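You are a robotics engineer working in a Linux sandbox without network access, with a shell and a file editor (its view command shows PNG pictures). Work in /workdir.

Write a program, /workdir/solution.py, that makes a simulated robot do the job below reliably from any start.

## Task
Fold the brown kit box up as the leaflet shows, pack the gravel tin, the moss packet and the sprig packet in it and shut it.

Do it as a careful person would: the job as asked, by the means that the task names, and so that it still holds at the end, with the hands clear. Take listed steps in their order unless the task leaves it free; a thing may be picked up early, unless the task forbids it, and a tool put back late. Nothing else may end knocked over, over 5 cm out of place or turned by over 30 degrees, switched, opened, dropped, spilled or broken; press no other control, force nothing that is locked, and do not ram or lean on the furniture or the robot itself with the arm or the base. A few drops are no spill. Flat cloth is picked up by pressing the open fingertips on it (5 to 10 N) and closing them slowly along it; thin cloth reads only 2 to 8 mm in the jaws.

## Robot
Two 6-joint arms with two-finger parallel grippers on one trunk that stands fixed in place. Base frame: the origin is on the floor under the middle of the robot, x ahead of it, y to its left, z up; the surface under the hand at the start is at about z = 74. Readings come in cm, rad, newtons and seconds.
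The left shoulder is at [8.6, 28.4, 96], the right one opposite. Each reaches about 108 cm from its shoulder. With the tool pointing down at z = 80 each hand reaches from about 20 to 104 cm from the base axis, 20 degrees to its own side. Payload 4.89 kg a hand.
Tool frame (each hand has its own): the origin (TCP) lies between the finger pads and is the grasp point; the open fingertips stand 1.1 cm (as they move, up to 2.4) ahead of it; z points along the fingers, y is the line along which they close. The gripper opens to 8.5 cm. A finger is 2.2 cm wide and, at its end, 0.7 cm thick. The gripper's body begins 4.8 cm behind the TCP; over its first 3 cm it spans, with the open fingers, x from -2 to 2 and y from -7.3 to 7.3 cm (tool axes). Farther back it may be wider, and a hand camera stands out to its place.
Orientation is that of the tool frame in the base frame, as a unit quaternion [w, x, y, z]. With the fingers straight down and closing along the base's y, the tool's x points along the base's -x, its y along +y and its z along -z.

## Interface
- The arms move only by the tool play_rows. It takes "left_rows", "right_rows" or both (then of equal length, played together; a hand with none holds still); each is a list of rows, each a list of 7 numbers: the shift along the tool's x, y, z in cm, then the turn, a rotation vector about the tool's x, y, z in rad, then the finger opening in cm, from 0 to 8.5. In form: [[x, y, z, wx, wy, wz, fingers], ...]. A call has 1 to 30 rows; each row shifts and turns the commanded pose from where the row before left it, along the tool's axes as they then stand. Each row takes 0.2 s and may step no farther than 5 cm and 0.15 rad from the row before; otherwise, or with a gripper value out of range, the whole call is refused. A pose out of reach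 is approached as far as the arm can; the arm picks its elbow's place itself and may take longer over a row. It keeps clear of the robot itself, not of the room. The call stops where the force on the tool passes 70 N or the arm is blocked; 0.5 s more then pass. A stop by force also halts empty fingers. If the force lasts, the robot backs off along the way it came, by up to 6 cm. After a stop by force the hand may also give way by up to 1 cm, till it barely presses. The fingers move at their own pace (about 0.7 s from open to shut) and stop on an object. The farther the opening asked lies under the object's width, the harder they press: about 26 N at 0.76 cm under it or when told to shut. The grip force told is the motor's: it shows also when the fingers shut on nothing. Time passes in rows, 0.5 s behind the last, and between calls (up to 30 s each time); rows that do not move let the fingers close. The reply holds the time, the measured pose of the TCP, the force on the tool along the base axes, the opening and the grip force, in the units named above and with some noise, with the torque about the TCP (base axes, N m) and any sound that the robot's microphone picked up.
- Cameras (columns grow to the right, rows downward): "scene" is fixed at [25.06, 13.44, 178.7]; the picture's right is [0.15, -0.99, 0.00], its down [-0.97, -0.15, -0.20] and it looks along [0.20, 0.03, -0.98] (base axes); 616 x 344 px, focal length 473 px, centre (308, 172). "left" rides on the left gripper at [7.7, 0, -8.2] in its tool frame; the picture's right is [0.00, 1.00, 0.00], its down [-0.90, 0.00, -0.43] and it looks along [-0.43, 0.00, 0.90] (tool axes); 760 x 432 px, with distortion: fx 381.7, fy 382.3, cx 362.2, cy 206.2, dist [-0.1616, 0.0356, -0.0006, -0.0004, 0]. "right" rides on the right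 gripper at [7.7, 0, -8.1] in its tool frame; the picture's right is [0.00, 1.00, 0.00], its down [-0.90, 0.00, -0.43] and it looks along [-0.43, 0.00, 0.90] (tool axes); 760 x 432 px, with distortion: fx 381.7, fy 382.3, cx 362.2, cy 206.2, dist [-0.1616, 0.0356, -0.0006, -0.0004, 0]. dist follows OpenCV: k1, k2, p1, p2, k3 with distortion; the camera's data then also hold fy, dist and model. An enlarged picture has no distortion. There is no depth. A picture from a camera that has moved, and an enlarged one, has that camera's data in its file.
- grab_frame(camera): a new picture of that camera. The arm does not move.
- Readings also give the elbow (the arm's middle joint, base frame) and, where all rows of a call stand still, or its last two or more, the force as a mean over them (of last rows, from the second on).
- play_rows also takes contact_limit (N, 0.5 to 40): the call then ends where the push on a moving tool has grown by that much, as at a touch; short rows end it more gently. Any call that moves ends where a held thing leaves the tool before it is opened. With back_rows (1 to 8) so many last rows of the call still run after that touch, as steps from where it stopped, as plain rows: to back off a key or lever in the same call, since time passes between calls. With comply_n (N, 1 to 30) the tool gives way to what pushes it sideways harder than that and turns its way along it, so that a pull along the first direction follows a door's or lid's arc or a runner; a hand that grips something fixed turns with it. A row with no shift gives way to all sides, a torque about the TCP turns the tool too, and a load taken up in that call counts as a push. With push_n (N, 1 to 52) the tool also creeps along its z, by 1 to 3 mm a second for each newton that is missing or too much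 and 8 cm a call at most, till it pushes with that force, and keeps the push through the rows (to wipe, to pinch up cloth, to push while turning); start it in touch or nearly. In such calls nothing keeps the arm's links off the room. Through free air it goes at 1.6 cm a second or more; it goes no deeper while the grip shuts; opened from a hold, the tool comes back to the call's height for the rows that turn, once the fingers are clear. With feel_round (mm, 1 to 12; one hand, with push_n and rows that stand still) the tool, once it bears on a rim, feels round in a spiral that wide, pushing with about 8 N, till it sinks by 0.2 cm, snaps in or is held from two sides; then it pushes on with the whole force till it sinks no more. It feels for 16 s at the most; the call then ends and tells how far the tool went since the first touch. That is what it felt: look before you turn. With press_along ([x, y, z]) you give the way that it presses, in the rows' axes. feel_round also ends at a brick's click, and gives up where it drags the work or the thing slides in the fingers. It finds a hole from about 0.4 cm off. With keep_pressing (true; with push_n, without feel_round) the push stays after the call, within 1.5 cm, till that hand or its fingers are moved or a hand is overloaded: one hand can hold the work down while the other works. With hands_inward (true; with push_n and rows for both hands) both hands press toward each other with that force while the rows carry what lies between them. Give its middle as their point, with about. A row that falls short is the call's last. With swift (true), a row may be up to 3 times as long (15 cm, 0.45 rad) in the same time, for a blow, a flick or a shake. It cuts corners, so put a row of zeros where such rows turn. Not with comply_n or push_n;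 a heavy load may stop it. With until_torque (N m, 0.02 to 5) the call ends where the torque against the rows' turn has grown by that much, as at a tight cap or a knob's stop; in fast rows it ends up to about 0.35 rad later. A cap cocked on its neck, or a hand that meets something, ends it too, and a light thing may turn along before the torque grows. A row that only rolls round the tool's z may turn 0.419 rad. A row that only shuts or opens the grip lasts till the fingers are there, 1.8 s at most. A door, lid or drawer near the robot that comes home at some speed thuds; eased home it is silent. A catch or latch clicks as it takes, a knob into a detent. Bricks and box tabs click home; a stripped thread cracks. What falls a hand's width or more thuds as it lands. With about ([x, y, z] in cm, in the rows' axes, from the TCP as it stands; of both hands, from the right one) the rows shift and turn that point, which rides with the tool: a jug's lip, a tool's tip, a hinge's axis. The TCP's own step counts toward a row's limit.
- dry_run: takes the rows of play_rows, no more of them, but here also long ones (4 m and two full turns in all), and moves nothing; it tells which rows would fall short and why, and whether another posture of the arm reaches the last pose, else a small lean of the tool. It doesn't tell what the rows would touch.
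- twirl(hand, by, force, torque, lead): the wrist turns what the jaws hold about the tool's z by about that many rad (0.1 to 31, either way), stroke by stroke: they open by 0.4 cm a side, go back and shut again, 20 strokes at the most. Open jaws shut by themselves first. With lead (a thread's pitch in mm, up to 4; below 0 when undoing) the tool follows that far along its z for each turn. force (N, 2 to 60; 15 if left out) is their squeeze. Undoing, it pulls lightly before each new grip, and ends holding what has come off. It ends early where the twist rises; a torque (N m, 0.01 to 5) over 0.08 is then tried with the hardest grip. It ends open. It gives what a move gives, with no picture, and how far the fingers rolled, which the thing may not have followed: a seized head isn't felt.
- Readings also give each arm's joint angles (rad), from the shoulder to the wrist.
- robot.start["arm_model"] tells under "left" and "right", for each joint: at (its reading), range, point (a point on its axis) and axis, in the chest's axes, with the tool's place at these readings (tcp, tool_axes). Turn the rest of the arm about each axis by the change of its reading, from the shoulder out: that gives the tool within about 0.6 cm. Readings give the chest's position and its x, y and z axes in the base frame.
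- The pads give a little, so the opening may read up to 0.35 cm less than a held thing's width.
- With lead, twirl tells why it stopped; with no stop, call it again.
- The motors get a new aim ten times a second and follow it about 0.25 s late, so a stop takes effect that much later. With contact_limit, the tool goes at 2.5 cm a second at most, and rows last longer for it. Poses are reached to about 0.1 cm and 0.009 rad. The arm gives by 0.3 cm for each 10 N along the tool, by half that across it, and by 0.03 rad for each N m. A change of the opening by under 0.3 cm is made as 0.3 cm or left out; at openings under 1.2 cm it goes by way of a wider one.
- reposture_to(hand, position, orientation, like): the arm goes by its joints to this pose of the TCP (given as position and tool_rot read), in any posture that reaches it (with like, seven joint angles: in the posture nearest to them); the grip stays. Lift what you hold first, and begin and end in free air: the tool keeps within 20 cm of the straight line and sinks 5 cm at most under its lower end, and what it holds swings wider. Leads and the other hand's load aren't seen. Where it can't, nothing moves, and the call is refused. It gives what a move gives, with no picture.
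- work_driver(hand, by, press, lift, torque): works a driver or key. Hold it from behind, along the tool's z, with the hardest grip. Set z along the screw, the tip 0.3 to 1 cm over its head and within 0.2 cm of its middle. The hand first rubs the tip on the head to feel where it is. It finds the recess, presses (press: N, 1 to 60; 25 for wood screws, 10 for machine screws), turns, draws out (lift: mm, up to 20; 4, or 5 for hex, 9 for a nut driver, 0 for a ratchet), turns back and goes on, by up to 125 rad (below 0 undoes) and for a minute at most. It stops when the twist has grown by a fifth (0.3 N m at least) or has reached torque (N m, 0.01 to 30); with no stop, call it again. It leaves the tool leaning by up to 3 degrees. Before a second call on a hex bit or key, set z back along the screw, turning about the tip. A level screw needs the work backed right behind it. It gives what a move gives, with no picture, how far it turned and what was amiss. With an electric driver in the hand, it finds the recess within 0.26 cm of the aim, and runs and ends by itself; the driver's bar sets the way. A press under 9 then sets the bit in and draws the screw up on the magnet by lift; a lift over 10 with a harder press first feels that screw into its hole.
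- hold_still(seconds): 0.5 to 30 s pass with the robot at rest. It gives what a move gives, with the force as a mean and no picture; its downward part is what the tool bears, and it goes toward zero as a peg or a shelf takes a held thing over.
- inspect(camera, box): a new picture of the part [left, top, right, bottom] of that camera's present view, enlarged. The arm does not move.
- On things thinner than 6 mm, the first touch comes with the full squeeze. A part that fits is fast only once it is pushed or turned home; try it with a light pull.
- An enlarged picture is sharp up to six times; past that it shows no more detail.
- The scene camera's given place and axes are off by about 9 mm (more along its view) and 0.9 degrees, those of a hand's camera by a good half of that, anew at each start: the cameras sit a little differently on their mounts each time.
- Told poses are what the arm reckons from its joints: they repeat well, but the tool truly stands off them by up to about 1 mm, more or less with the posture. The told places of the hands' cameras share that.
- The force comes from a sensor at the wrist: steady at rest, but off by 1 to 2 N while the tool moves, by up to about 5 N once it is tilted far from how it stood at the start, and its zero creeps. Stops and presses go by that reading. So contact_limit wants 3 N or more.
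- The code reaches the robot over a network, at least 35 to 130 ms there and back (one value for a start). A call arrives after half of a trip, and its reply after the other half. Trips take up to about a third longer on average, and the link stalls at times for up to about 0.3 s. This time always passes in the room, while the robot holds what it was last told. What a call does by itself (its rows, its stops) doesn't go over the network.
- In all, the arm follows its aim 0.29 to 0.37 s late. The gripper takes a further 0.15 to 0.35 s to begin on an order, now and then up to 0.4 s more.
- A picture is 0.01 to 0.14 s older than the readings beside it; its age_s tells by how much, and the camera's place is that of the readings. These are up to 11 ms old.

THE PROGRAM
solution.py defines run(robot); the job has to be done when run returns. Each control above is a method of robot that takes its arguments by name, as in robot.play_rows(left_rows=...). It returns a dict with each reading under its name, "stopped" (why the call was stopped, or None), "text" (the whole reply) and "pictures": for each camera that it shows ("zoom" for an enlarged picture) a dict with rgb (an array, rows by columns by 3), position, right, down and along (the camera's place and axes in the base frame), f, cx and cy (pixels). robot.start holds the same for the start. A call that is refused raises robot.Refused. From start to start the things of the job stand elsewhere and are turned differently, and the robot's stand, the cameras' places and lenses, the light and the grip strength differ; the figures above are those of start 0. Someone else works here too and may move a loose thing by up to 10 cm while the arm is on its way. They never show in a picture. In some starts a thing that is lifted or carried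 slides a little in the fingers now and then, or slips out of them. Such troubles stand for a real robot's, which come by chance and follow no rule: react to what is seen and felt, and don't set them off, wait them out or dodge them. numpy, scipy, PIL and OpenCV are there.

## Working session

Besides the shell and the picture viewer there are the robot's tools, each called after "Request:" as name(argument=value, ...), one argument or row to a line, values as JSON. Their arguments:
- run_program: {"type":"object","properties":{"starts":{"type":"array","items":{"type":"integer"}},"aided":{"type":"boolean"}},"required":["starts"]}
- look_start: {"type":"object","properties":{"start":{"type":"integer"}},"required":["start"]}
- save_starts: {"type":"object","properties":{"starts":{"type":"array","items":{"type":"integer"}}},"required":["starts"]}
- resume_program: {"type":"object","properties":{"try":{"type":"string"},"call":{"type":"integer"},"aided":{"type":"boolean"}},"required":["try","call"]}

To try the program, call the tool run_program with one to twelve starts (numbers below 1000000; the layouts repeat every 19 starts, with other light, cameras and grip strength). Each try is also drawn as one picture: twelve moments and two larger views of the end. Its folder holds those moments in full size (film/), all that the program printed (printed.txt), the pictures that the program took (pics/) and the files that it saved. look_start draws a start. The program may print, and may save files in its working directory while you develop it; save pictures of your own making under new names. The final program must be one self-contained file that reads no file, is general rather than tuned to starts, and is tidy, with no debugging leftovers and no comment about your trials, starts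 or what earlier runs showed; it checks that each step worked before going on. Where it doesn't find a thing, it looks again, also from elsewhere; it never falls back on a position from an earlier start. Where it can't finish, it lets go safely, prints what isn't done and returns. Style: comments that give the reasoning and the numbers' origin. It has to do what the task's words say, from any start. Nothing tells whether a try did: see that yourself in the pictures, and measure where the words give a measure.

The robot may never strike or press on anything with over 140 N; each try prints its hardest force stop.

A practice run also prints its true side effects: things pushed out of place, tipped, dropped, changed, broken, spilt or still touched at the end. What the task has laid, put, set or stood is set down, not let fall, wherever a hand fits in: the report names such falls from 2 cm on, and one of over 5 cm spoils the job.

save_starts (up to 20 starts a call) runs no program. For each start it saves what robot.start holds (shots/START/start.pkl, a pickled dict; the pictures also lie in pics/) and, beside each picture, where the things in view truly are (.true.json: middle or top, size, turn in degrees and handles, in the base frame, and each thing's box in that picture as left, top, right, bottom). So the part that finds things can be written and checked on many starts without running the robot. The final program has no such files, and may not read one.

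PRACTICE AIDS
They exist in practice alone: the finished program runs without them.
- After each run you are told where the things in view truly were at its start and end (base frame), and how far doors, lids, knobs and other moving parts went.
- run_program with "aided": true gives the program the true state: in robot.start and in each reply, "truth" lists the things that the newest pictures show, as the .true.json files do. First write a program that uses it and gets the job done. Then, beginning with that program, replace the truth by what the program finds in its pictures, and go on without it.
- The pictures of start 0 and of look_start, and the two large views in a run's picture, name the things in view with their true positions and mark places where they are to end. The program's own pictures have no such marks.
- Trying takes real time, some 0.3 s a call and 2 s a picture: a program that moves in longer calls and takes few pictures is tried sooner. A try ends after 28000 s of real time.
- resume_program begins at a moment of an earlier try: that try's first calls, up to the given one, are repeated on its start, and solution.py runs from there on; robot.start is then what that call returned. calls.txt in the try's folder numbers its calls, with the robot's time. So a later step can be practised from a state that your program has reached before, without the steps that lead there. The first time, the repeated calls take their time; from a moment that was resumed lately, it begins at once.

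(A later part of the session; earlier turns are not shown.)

```bash
cd /workdir; ls; wc -l src/*
```

```text
dev
mk.py
mk.sh
pics
runs
shots
solution.py
src
start0
   93 src/a_head.py
  168 src/b_arms.py
   95 src/c_shapes.py
  181 src/d_eyes.py
  170 src/e_scene.py
  795 src/f_job.py
 1502 total
```

```bash
cd /workdir; cat src/a_head.py src/b_arms.py
```

```text
"""Fold the brown kit box as the leaflet shows, pack the three things in it and shut it.

Lengths are cm, forces N and angles degrees unless a name says otherwise.

The box frame has its origin on the table under the middle of the box's floor, y toward the
lid and z up. Once the blank is squared up, x points away from the robot and y to its left.
"""

import re
from collections import namedtuple
from contextlib import suppress
from functools import partial

import cv2
import numpy as np
from scipy.optimize import least_squares
from scipy.spatial.transform import Rotation

X, Y, Z = np.eye(3)
HANDS = ("left", "right")


class Trouble(Exception):
    """A move or a step did not go as planned."""


# ---------------------------------------------------------------- geometry

Pose = namedtuple("Pose", "position rotation opening")


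def vec(*values):
    return np.array(values, float)


def cos(degrees):
    return np.cos(np.radians(degrees))


def sin(degrees):
    return np.sin(np.radians(degrees))


def turn(axis, degrees):
    return Rotation.from_rotvec(np.radians(degrees) * np.asarray(axis, float)).as_matrix()


def tool(camera, lean_x=0.0, lean_y=0.0):
    """Fingers down, the camera on the side `camera`, the wrist leaning toward +x and +y.

    The camera is never put on the +x side, where the wrist joint runs out of travel.
    """
    upright = np.column_stack([camera, np.cross(-Z, camera), -Z])
    return turn(vec(-lean_y, lean_x, 0), 1) @ upright


def tip_ahead(opening):
    """How far the fingertips stand ahead of the TCP: 1.1 cm open, 2.35 cm shut.

    Each finger swings on a 5.7 cm link, so its tip follows an arc between the two.
    """
    return 1.09 + 0.92 * (np.sqrt(5.705**2 - (opening / 2 - 0.5) ** 2) - 4.3)


class Frame:
    """A level frame on the table top."""

    def __init__(self, x, y, yaw, table_z):
        self.x, self.y, self.yaw, self.table_z = x, y, yaw, table_z
        self.origin = vec(x, y, table_z)
        self.rotation = turn(Z, yaw)

    def to_base(self, points):
        return np.asarray(points, float) @ self.rotation.T + self.origin

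    def from_base(self, points):
        return (np.asarray(points, float) - self.origin) @ self.rotation

    def tip(self, point, rotation, opening, finger=0):
        """The pose that puts the fingertips at `point`.

        With finger = +1 or -1 it is the inner edge of the finger on that side of the tool's y.
        """
        rotation = self.rotation @ rotation
        reach = vec(0, finger * opening / 2, tip_ahead(opening))
        return Pose(self.to_base(point) - rotation @ reach, rotation, opening)

    def gap(self, other):
        """How far the frames differ at the worst, 20 cm from the middle (the box's size)."""
        return (np.hypot(self.x - other.x, self.y - other.y)
                + 20 * abs(np.radians(self.yaw - other.yaw)))


# ---------------------------------------------------------------- arms

def too_close(hand, pose):
    """The level shift that the wrist lacks to be clear of its own arm's base; mostly none.

    The wrist, 24.2 cm behind the TCP, has to stay 28.5 cm from the first joint's axis.
    """
    wrist = pose.position - 24.2 * pose.rotation[:, 2]
    outward = (wrist - vec(6, 42 if hand == "left" else -42, 0)) * (1, 1, 0)
    radius = np.linalg.norm(outward)
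    return max(0, 30 - radius) * outward / radius


class Arms:
    """Moves the hands along absolute poses; the robot itself takes only relative rows."""

    ROWS_PER_CALL = 30
    TURN_PER_ROW = 0.13  # rad; a row may turn 0.15

    def __init__(self, robot):
        self.robot = robot
        # The last two come from fits to pictures that show nothing to fit.
        self.hitches = (Trouble, robot.Refused, ValueError, cv2.error)
        self.reply = robot.start
        self.clicks = 0
        self.aim = {hand: self.measured(hand) for hand in HANDS}

    def measured(self, hand):
        w, x, y, z = self.reply[hand + "_tool_rot"]
        return Pose(vec(*self.reply[hand + "_position"]),
                    Rotation.from_quat([x, y, z, w]).as_matrix(),
                    float(np.clip(self.width(hand), 0, 8.5)))

    def width(self, hand):
        return self.reply[hand + "_grip_width"]

    def force(self, hand):
        return vec(*self.reply[hand + "_wrist_force"])

    def fingertips(self, hand, finger=0):
        position, rotation, opening = self.measured(hand)
        return position + rotation @ vec(0, finger * opening / 2, tip_ahead(opening))

    def sync(self, hand):
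        """Take the measured pose for the commanded one: true after a stop, and in free air."""
        self.aim[hand] = self.measured(hand)._replace(opening=self.aim[hand].opening)

    def note(self, reply):
        self.reply = reply
        for line in reply["text"].splitlines():
            if line.startswith("heard"):
                self.clicks += line.count("click")

    def wait(self, seconds=0.5):
        self.note(self.robot.hold_still(seconds=seconds))

    def picture(self, hand):
        return self.robot.grab_frame(camera=hand)["pictures"][hand]

    def cut_into_rows(self, paths, step):
        """One pose per row and hand; the hands pass their n-th waypoints together."""
        last = {hand: self.aim[hand] for hand in paths}
        poses = {hand: [] for hand in paths}
        for index in range(max(map(len, paths.values()))):
            goal = {hand: path[min(index, len(path) - 1)] for hand, path in paths.items()}
            shift = {hand: goal[hand].position - last[hand].position for hand in paths}
            twist = {hand: Rotation.from_matrix(last[hand].rotation.T @ goal[hand].rotation)
                     .as_rotvec() for hand in paths}
            count = int(np.ceil(max(1, *(np.linalg.norm(s) / step for s in shift.values()),
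                                    *(np.linalg.norm(t) / self.TURN_PER_ROW
                                      for t in twist.values()))))
            for hand in paths:
                poses[hand] += [
                    Pose(last[hand].position + part * shift[hand],
                         last[hand].rotation @ Rotation.from_rotvec(part * twist[hand]).as_matrix(),
                         goal[hand].opening)
                    for part in np.arange(1, count + 1) / count]
            last = goal
        return poses

    def rows(self, hand, poses):
        rows, last = [], self.aim[hand]
        for pose in poses:
            shift = last.rotation.T @ (pose.position - last.position)
            twist = Rotation.from_matrix(last.rotation.T @ pose.rotation).as_rotvec()
            rows.append([float(value) for value in (*shift, *twist, pose.opening)])
            last = pose
        return rows

    def move(self, step=4.0, touch=None, carrying=False, **paths):
        """Follow a pose or a list of poses with one hand or both, `step` cm a row.

        With `touch` (N) the move ends at a contact of that force, and tells whether it did.
        Card that leaves the pads also stops a call, as a thing lost; unless the hand is
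        `carrying` something, that is harmless and the path goes on.
        """
        paths = {hand: [path] if isinstance(path, Pose) else list(path)
                 for hand, path in paths.items()}
        poses = self.cut_into_rows(paths, step)
        options = {} if touch is None else {"contact_limit": touch}
        for _ in range(40):
            chunk = {hand: poses[hand][:self.ROWS_PER_CALL] for hand in poses}
            rows = {hand + "_rows": self.rows(hand, chunk[hand]) for hand in chunk}
            self.note(self.robot.play_rows(**rows, **options))
            stopped = self.reply["stopped"]
            short = re.search(r".*out of reach.*", self.reply["text"])
            in_row = re.search(r"row (\d+)", stopped or "")
            done = int(in_row.group(1)) - 1 if in_row else self.ROWS_PER_CALL - 1
            for hand in chunk:
                self.aim[hand] = chunk[hand][min(done, len(chunk[hand]) - 1)]
                if stopped or short:
                    self.sync(hand)
            if short:
                raise Trouble(short.group(0))
            if not stopped:
                poses = {hand: poses[hand][self.ROWS_PER_CALL:] for hand in poses}
                if not any(poses.values()):
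                    return False
            elif touch is not None and "as much as was asked" in stopped:
                return True
            elif "left the tool" in stopped and not carrying:
                poses = self.cut_into_rows({hand: poses[hand][done:] for hand in poses}, 4.5)
            else:
                raise Trouble(stopped)
        raise Trouble("the arm keeps stopping")

    def go(self, hand, path, **options):
        return self.move(**{hand: path}, **options)

    def travel(self, **goals):
        """Go through free air and come to rest there, which clears the aims of old errors.

        A half turn is made with the camera passing the robot's side.
        """
        paths = {}
        for hand, goal in goals.items():
            start, paths[hand] = self.aim[hand], [goal]
            bearings = [np.degrees(np.arctan2(pose.rotation[1, 0], pose.rotation[0, 0])) % 360
                        for pose in (start, goal)]
            if np.ptp(bearings) > 150:
                paths[hand].insert(0, Pose((start.position + goal.position) / 2,
                                           turn(Z, np.mean(bearings)) @ tool(X), goal.opening))
        self.move(**paths)
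        self.wait()
        for hand in goals:
            self.sync(hand)

    def grip(self, hand, opening):
        self.go(hand, [self.aim[hand]._replace(opening=opening)] * 2)

    def shift(self, hand, offset, **options):
        aim = self.aim[hand]
        return self.go(hand, aim._replace(position=aim.position + offset), **options)

    def press(self, hand, force):
        """Push straight down with `force` and keep it up while the other hand works."""
        _, rotation, opening = self.aim[hand]
        self.note(self.robot.play_rows(
            **{hand + "_rows": [[0, 0, 0, 0, 0, 0, float(opening)]] * 5}, push_n=force,
            keep_pressing=True, press_along=[float(value) for value in rotation.T @ -Z]))
        self.sync(hand)

    def ease_off(self, hand, offset):
        """Back away by `offset` from a press, which left the aim deeper than it is known."""
        self.shift(hand, offset)
        self.sync(hand)
```

```bash
cd /workdir; cat src/c_shapes.py src/d_eyes.py src/e_scene.py
```

```text
# ---------------------------------------------------------------- shapes

# Measures of the kit's blank, in the box frame. The hinges lie in the middle of the card.
CARD = 0.3
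HALF_X, HALF_Y = 9.15, 9.65  # the floor
WALL = 5.3
EAR_HINGE = 9.35
FRONT_END = -20.9  # the tips of the inner wall's tabs
LID_HINGE, FLAP_HINGE, FLAP_END = 14.95, 33.25, 37.7
WING_HINGE, WING_END = 8.67, 13.25
RIM = WALL + CARD  # the walls' tops over the table
WALL_MIDDLE = -9.32  # the rolled front wall is three layers thick
BACK_CREASE, LID_CREASE = vec(0, HALF_Y, CARD / 2), vec(0, HALF_Y, CARD / 2 + WALL)  # box shut
SIDES = {"far": 1, "near": -1}
ENDS = {"front": -1, "back": 1}
# The creases that the locked front wall holds square.
TRAY = dict.fromkeys(["far side", "near side", "far front ear", "near front ear", "front wall",
                      "wall top", "inner wall"], 90)

Panel = namedtuple("Panel", "parent hinge outward outline")


def mirrored(*half):
    return [(sign * x, y) for x, y in half for sign in (1, -1)]


def list_panels():
    """The panels, each after the one it hangs on; all outlines are convex."""
    panels = {
        "floor": Panel(None, (0, 0), Y, mirrored((HALF_X, -HALF_Y), (HALF_X, HALF_Y))),
        "front wall": Panel("floor", (0, -HALF_Y), -Y, mirrored((9.15, -HALF_Y), (9.15, -14.96))),
        "wall top": Panel("front wall", (0, -14.96), -Y, mirrored((8.9, -14.96), (8.9, -15.63))),
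        "inner wall": Panel("wall top", (0, -15.63), -Y, mirrored((8.9, -15.63), (8.6, -20.6))),
        "back wall": Panel("floor", (0, HALF_Y), Y, mirrored((9.15, HALF_Y), (9.15, LID_HINGE))),
        "lid": Panel("back wall", (0, LID_HINGE), Y,
                     mirrored((WING_HINGE, LID_HINGE), (WING_HINGE, FLAP_HINGE))),
        "flap": Panel("lid", (0, FLAP_HINGE), Y, mirrored((8.2, FLAP_HINGE), (7.2, FLAP_END))),
    }
    top = HALF_X + WALL
    wing = [(WING_HINGE, 15.6), (10.3, 16.15), (11.5, 17.35), (12.5, 18.9), (WING_END, 20.7),
            (WING_END, 30.95), (WING_HINGE, 32.8)]
    ear = [(9.4, EAR_HINGE), (14.3, EAR_HINGE), (14.3, 13.4), (13.3, 15.25), (9.4, 15.25)]
    for side, sx in SIDES.items():
        panels[f"{side} side"] = Panel("floor", (sx * HALF_X, 0), sx * X, [
            (sx * x, sy * EAR_HINGE) for x in (HALF_X, top) for sy in (1, -1)])
        for end, sy in ENDS.items():
            panels[f"{side} {end} ear"] = Panel(f"{side} side", (0, sy * EAR_HINGE), sy * Y,
                                                [(sx * x, sy * y) for x, y in ear])
        panels[f"{side} tab"] = Panel("inner wall", (0, -20.6), -Y, [
            (sx * x, y) for x in (3.4, 6.8) for y in (-20.6, FRONT_END)])
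        panels[f"{side} wing"] = Panel("lid", (sx * WING_HINGE, 0), sx * X,
                                       [(sx * x, y) for x, y in wing])
    return panels


PANELS = list_panels()


def prism(outline, height):
    return np.array([(x, y, z) for z in (0, height) for x, y in outline], float)


def box_solids(folds):
    """The corners of every panel in the box frame, with the creases bent by `folds`."""
    placed, solids = {None: (np.eye(3), np.zeros(3))}, []
    for name, panel in PANELS.items():
        rotation, offset = placed[panel.parent]
        if folds.get(name):
            hinge = vec(*panel.hinge, CARD / 2)
            bend = turn(np.cross(panel.outward, Z), folds[name])
            rotation, offset = rotation @ bend, offset + rotation @ (hinge - bend @ hinge)
        placed[name] = rotation, offset
        solids.append(prism(panel.outline, CARD) @ rotation.T + offset)
    return solids


# The things to pack: length along their own x, width, colour, and where they go in the box.
Item = namedtuple("Item", "length width colour spot")
ITEM_HEIGHT = 2.0
ITEMS = {
    "sprig packet": Item(8.5, 4.0, "pink", (0.0, 4.0)),
    "moss packet": Item(7.5, 4.5, "green", (-3.2, -2.8)),
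    "gravel tin": Item(5.3, 5.3, "white", (4.4, -2.8)),
}


def item_solid(name):
    length, width = ITEMS[name][:2]
    if length == width:
        outline = [(width / 2 * cos(a), width / 2 * sin(a)) for a in range(0, 360, 20)]
    else:
        outline = mirrored((length / 2, -width / 2), (length / 2, width / 2))
    return prism(outline, ITEM_HEIGHT)


# ---------------------------------------------------------------- eyes

class View:
    """One picture of a hand's camera, freed of distortion and sorted into colours.

    Colours are told apart by log(R/G) and log(B/G), which shade leaves alone, and are taken
    relative to the teal table top, which cancels the camera's colour cast.
    """

    SIZE = (960, 560)  # holds the whole picture once its barrel distortion is undone
    CARD_EDGE = 0.28  # half the way from the table's colour to the card's

    def __init__(self, picture, hand, mounts):
        self.hand, self.mounts = hand, mounts
        self.told_position = vec(*picture["position"])
        self.told_axes = np.column_stack([picture[key] for key in ("right", "down", "along")])
        self.focal, self.centre = picture["f"], np.array(self.SIZE) / 2
        lens = vec([picture["f"], 0, picture["cx"]],
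                   [0, picture.get("fy", picture["f"]), picture["cy"]], [0, 0, 1])
        pinhole = vec([self.focal, 0, self.centre[0]], [0, self.focal, self.centre[1]], [0, 0, 1])
        maps = cv2.initUndistortRectifyMap(lens, vec(*picture.get("dist", [0] * 5)), None,
                                           pinhole, self.SIZE, cv2.CV_32FC1)
        smooth = cv2.GaussianBlur(np.asarray(picture["rgb"], np.float32), (0, 0), 0.9)
        red, green, blue = np.moveaxis(cv2.remap(smooth, *maps, cv2.INTER_LINEAR) + 4, 2, 0)
        u, v = np.log(red / green), np.log(blue / green)
        lit = green > 28
        table = lit & (u < -0.17) & (np.abs(v + 0.06) < 0.2)
        table_u, table_v, table_green = ([np.median(part[table]) for part in (u, v, green)]
                                         if table.sum() > 2000 else (-0.35, -0.06, 150))
        u, v = u - table_u, v - table_v
        self.off_table = np.hypot(u, v).astype(np.float32)
        # Typical (u, v): card (0.53, -0.25), the moss packet (0.1, -0.8), the sprig packet
        # (0.56, 0.27), the tin's white lid (0.38, -0.05). Glare fades the packets toward white.
        card = lit & (u > 0.36) & (u < 0.8) & (v < -0.15) & (v > -0.55)
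        moss = lit & (u < 0.3) & (v < -0.25)
        sprig = (green > 0.35 * table_green) & (u > 0.36) & (u < 0.9) & (v > 0.14)
        pale = (green > 0.7 * table_green) & (u > 0.23) & (u < 0.52) & (v > -0.3) & (v < 0.2)
        self.colour = {"table": lit & (self.off_table < 0.2), "card": card, "green": moss,
                       "pink": sprig, "white": pale & ~(card | moss | sprig)}

    def camera(self):
        """Where the camera truly is: its told pose, put right by the error of its mount."""
        mount = self.mounts[self.hand]
        return (self.told_position + self.told_axes @ mount[:3],
                self.told_axes @ turn(mount[3:], 1))

    def project(self, points):
        """Pixels of points in the base frame; NaN for those beside or behind the camera."""
        position, axes = self.camera()
        local = (points - position) @ axes
        depth = np.where(local[..., 2:] > 1, local[..., 2:], np.nan)
        return self.centre + self.focal * local[..., :2] / depth

    def on_level(self, pixels, height):
        position, axes = self.camera()
        rays = np.insert((pixels - self.centre) / self.focal, 2, 1, axis=-1) @ axes.T
        return position + rays * (height - position[2]) / rays[..., 2:]

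    @staticmethod
    def sample(image, pixels):
        pixels = np.nan_to_num(pixels, nan=-9).astype(np.float32)
        return cv2.remap(image.astype(np.float32), pixels, None, cv2.INTER_LINEAR)

    def hulls(self, solids):
        """All corners' pixels, and for each solid the indices of those round its outline."""
        pixels = self.project(np.concatenate(solids))
        hulls, first = [], 0
        for solid in solids:
            own = pixels[first:first + len(solid)].astype(np.float32)
            if not np.isnan(own).any():
                hulls.append(first + cv2.convexHull(own, returnPoints=False).ravel())
            first += len(solid)
        return pixels, hulls

    def cover(self, solids):
        pixels, hulls = self.hulls(solids)
        mask = np.zeros(self.SIZE[::-1], np.uint8)
        for hull in hulls:
            cv2.fillConvexPoly(mask, np.int32(16 * pixels[hull]), 1, shift=4)
        return mask

    def count(self, cover, **weights):
        """The pixels of each named colour within `cover`, weighted and summed."""
        return sum(weight * cv2.countNonZero(cover & self.colour[colour].view(np.uint8))
                   for colour, weight in weights.items())

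    def card_edges(self, solids, reach):
        """Pair the model's outline with the card's edge against the table, `reach` px around.

        Gives the two corners of each piece of outline and the edge's pixel. An edge against
        anything else, such as a finger or the floor, is left out.
        """
        pixels, hulls = self.hulls(solids)
        pieces = [(a, b, part) for hull in hulls for a, b in zip(hull, np.roll(hull, -1))
                  for length in [min(np.linalg.norm(pixels[b] - pixels[a]), 2000)]
                  for part in np.arange(3, length - 2, 6) / length]
        if not pieces:
            return np.zeros(0, int), np.zeros(0, int), np.zeros((0, 2))
        a, b, part = map(np.array, zip(*pieces))
        along = pixels[b] - pixels[a]
        points = pixels[a] + part[:, None] * along
        outward = along[:, ::-1] * (1, -1) / np.linalg.norm(along, axis=1, keepdims=True)

        def across(image, offsets):
            return self.sample(image, points[:, None] + offsets[:, None] * outward[:, None])

        offsets = np.arange(-reach, reach + 1.0)
        level = across(self.off_table, offsets) - self.CARD_EDGE
        crossing = ((level[:, :-1] > 0) & (level[:, 1:] <= 0)
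                    & (across(self.colour["card"], offsets[:-1] - 2.5) > 0.5)
                    & (across(self.colour["table"], offsets[1:] + 2.5) > 0.5))
        nearest = np.where(crossing, np.abs(offsets[:-1] + 0.5), np.inf).argmin(axis=1)
        in_the_open = across(self.cover(solids), vec(2, 5)).max(axis=1) < 0.5
        found = np.flatnonzero(crossing.any(axis=1) & in_the_open)
        inner, outer = level[found, nearest[found]], level[found, nearest[found] + 1]
        offset = offsets[nearest[found]] + inner / (inner - outer)
        return a[found], b[found], points[found] + offset[:, None] * outward[found]

    def misses(self, solids, edges):
        """How many pixels each edge lies outside its piece of the outline."""
        a, b, seen = edges
        pixels = self.project(np.concatenate(solids))
        along, to_edge = pixels[b] - pixels[a], seen - pixels[a]
        return np.nan_to_num((to_edge[:, 0] * along[:, 1] - to_edge[:, 1] * along[:, 0])
                             / np.linalg.norm(along, axis=1))

    def patches(self, colour, height, least, most):
        """The middles of the patches of a colour that cover `least` to `most` cm2."""
        mask = cv2.morphologyEx(self.colour[colour].view(np.uint8), cv2.MORPH_CLOSE,
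                                np.ones((5, 5)))
        for contour in cv2.findContours(mask, cv2.RETR_LIST, cv2.CHAIN_APPROX_SIMPLE)[0]:
            outline = self.on_level(contour[:, 0].astype(float), height)[:, :2]
            moments = cv2.moments(outline.astype(np.float32))
            if least < moments["m00"] < most:
                yield moments["m10"] / moments["m00"], moments["m01"] / moments["m00"]


def climb(score, guess, strides, halvings=4):
    """Step each value up and down while `score` grows, then halve the strides."""
    best, top = vec(*guess), score(guess)
    for halving in range(halvings):
        steps = [sign * step / 2**halving for step in np.diag(strides) if step.any()
                 for sign in (1, -1)]
        for _ in range(12):
            before = top
            for step in steps:
                value = score(best + step)
                if value > top:
                    best, top = best + step, value
            if top == before:
                break
    return best, top


def overlap(views, solids, **weights):
    """The weighted pixels inside the model's outline, less those that show the table."""
    return sum(view.count(view.cover(solids), table=-1, **weights) for view in views)


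def fit_edges(views, solids_of, guess, spread, reaches=(12, 6, 3, 3)):
    """Least squares of the outline's misses, with `spread` as the guess's uncertainty.

    Gives the values, their standard errors and each view's misses.
    """
    values = guess
    for reach in reaches:
        solids = solids_of(values)
        edges = [view.card_edges(solids, reach) for view in views]

        def misses(values):
            solids = solids_of(values)
            return [view.misses(solids, found) for view, found in zip(views, edges)]

        fit = least_squares(lambda values: np.concatenate([*misses(values),
                                                           (values - guess) / spread]),
                            values, x_scale=spread, loss="cauchy", f_scale=reach / 3, max_nfev=12)
        values = fit.x
    errors = np.sqrt(np.diag(np.linalg.pinv(fit.jac.T @ fit.jac + np.diag(0.1 / spread**2))))
    return values, errors, misses(values)


class Scene:
    """What is known of the table: the box's pose and creases, the items, the room there is."""

    def __init__(self):
        self.mounts = {hand: np.zeros(6) for hand in HANDS}  # shift in cm, turn in degrees
        self.table_z = 74.0  # as the robot's data sheet has it, until a finger has felt it
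        self.box = None
        self.folds = {}
        self.items = {}
        self.near_edge = self.far_limit = None

    def solids(self, values, creases=()):
        """The box at the pose values[:3], with the rest as the angles of `creases`."""
        frame = Frame(*values[:3], self.table_z)
        return [frame.to_base(solid)
                for solid in box_solids({**self.folds, **dict(zip(creases, values[3:]))})]

    def search_box(self, views, shapes=({},)):
        """Try the box at every heading on each large patch of card, folded in each of `shapes`."""
        def score(values):
            return overlap(views, self.solids(values), card=1)

        patches = [patch for view in views
                   for patch in view.patches("card", self.table_z, 150, 3000)]
        if not patches:
            raise Trouble("no brown card in sight")
        found = []
        for shape in shapes:
            self.folds.update(shape)
            middle = np.concatenate(box_solids(self.folds))[:, 1].mean()
            starts = [(x + middle * sin(yaw), y - middle * cos(yaw), yaw)
                      for x, y in patches for yaw in range(-180, 180, 30)]
            starts.sort(key=score, reverse=True)
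            if self.box is not None:
                starts.insert(0, (self.box.x, self.box.y, self.box.yaw))
            found += [(*climb(score, start, (4, 4, 8)), shape) for start in starts[:6]]
        pose, _, shape = max(found, key=lambda entry: entry[1])
        self.box = Frame(*pose, self.table_z)
        self.folds.update(shape)

    def misfit(self, views, solids):
        """Table seen inside the outline, and card 6 to 25 px outside it, per card inside it."""
        card = table = stray = 0
        for view in views:
            cover = view.cover(solids)
            near, far = (cv2.dilate(cover, np.ones((size, size))) for size in (13, 51))
            card += view.count(cover, card=1)
            table += view.count(cover, table=1)
            stray += view.count(far - near, card=1)
        return max(table, stray) / max(card, 1)

    def fit_box(self, views, creases=()):
        """Measure the box's pose, and the angles of `creases`; gives how far it has moved."""
        def solids_of(values):
            return self.solids(values, creases)

        expected = vec(self.box.x, self.box.y, self.box.yaw,
                       *(self.folds.get(name, 0) for name in creases))

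        def score(values):
            # A panel hidden within the outline stays at the angle that is expected of it.
            return (overlap(views, solids_of(values), card=1)
                    - 2 * np.abs(values - expected)[3:].sum())

        guess = expected
        for index in range(3, len(guess)):
            guess = max([guess] + [np.where(np.arange(len(guess)) == index, angle, guess)
                                   for angle in range(0, 121, 15)], key=score)
        guess, _ = climb(score, guess, (2, 2, 4) + (12,) * len(creases), halvings=3)
        values, errors, misses = fit_edges(views, solids_of, guess,
                                           vec(3, 3, 5, *[4] * len(creases)))
        close = np.abs(np.concatenate(misses)) < 2
        if (close.sum() < 25 or errors[:2].max() > 0.15 or errors[2] > 0.5
                or self.misfit(views, solids_of(values)) > 0.07):
            raise Trouble("the box is not seen where and as it should be")
        before, self.box = self.box, Frame(*values[:3], self.table_z)
        self.folds.update(zip(creases, values[3:]))
        return self.box.gap(before)

    def calibrate(self, views):
        """Fit both cameras' mounts, which are told only to about 0.5 cm and 0.5 degrees.

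        Only the true mounts let all the views agree on one pose of the blank.
        """
        def solids_of(values):
            self.mounts.update(zip(HANDS, values[3:].reshape(2, 6)))
            return self.solids(values)

        guess = vec(self.box.x, self.box.y, self.box.yaw, *np.zeros(12))
        values, _, misses = fit_edges(views, solids_of, guess, vec(3, 3, 5, *[0.5] * 12),
                                      reaches=(30, 20, 12, 6, 3, 3))
        if any(np.count_nonzero(np.abs(part) < 2) < 15 for part in misses):
            solids_of(guess)
            raise Trouble("the views of the blank disagree")
        self.box = Frame(*values[:3], self.table_z)

    def item_solids(self, name, values, margin=1.0):
        frame = Frame(*values, self.table_z)
        return [frame.to_base(item_solid(name) * (margin, margin, 1))]

    def find_item(self, views, name):
        """Find an item by its colour and outline; tells whether it is in sight."""
        length, width, colour, _ = ITEMS[name]
        own = {"white": 1, colour: 1}
        # Its own colour round it counts double against it. That rules out the corners and scraps
        # of the leaflet, which is as white as the tin.
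        around = {"table": 1, "card": 1, "green": 1, "pink": 1, colour: -2}

        def score(values):
            return overlap(views, self.item_solids(name, values), card=-1, **own)

        def clearness(values):
            """In the best view, the lesser of the right colours' shares inside and round it."""
            shares = [0]
            for view in views:
                inside = view.cover(self.item_solids(name, values))
                ring = view.cover(self.item_solids(name, values, 1.5)) & (1 - inside)
                area = cv2.countNonZero(inside)
                if area > 400 and ring.any() and view.count(inside, **{colour: 1}) > 0.1 * area:
                    shares.append(min(view.count(inside, **own) / area,
                                      view.count(ring, **around) / cv2.countNonZero(ring)))
            return max(shares)

        starts = [(x, y, yaw) for view in views
                  for x, y in view.patches(colour, self.table_z + ITEM_HEIGHT, 3, 80)
                  for yaw in ((0,) if length == width else (0, 45, 90, 135))]
        starts.sort(key=clearness, reverse=True)
        found = [climb(score, start, (1, 1, 0 if length == width else 16), halvings=5)[0]
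                 for start in starts[:3]]
        best = max(found, key=clearness, default=None)
        if best is None or clearness(best) < 0.6:
            return False
        self.items[name] = Frame(best[0], best[1], (best[2] + 90) % 180 - 90, self.table_z)
        for view in views:  # so that the glare on a packet is not taken for the tin
            view.colour["white"] &= view.cover([self.item_outline(name)]) == 0
        return True

    def find_items(self, views):
        return [name for name in ITEMS if self.find_item(views, name)]

    def item_outline(self, name):
        return self.items[name].to_base(item_solid(name))

    def clearance(self, points, name):
        """The least level distance of `points` from the box and the items other than `name`."""
        solids = (self.solids((self.box.x, self.box.y, self.box.yaw))[1:]
                  + [self.item_outline(other) for other in self.items if other != name])
        return min((-cv2.pointPolygonTest(outline, point[:2], True) for solid in solids
                    for outline in [cv2.convexHull(np.float32(solid[:, :2]))]
                    for point in points if point[2] < solid[:, 2].max()), default=np.inf)

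    def measure_room(self, views):
        """The table's near edge, and the least x at which something stands behind the blank."""
        xs, ys = np.arange(5, 75, 0.5), np.arange(-20, 62.0)
        grid = np.stack(np.broadcast_arrays(xs, ys[:, None], self.table_z), axis=-1)
        known = (self.solids((self.box.x, self.box.y, self.box.yaw))
                 + [self.item_outline(name) for name in self.items])
        table = free = False
        for view in views:
            pixels = view.project(grid)
            # The margin takes in the error of the cameras' mounts, about 1 cm on the table.
            things = cv2.dilate(view.cover(known), np.ones((17, 17)))
            table = table | (view.sample(view.colour["table"], pixels) > 0.5)
            free = free | table | (view.sample(things, pixels) > 0.5)
        self.near_edge = np.percentile(xs[table.argmax(axis=1)], 25)
        blocked = cv2.erode(np.uint8(~free), np.ones((3, 3))).astype(bool) & (xs > self.box.x)
        blocked[:, -1] = True
        self.far_limit = xs[blocked.argmax(axis=1)].min() - 0.5
```

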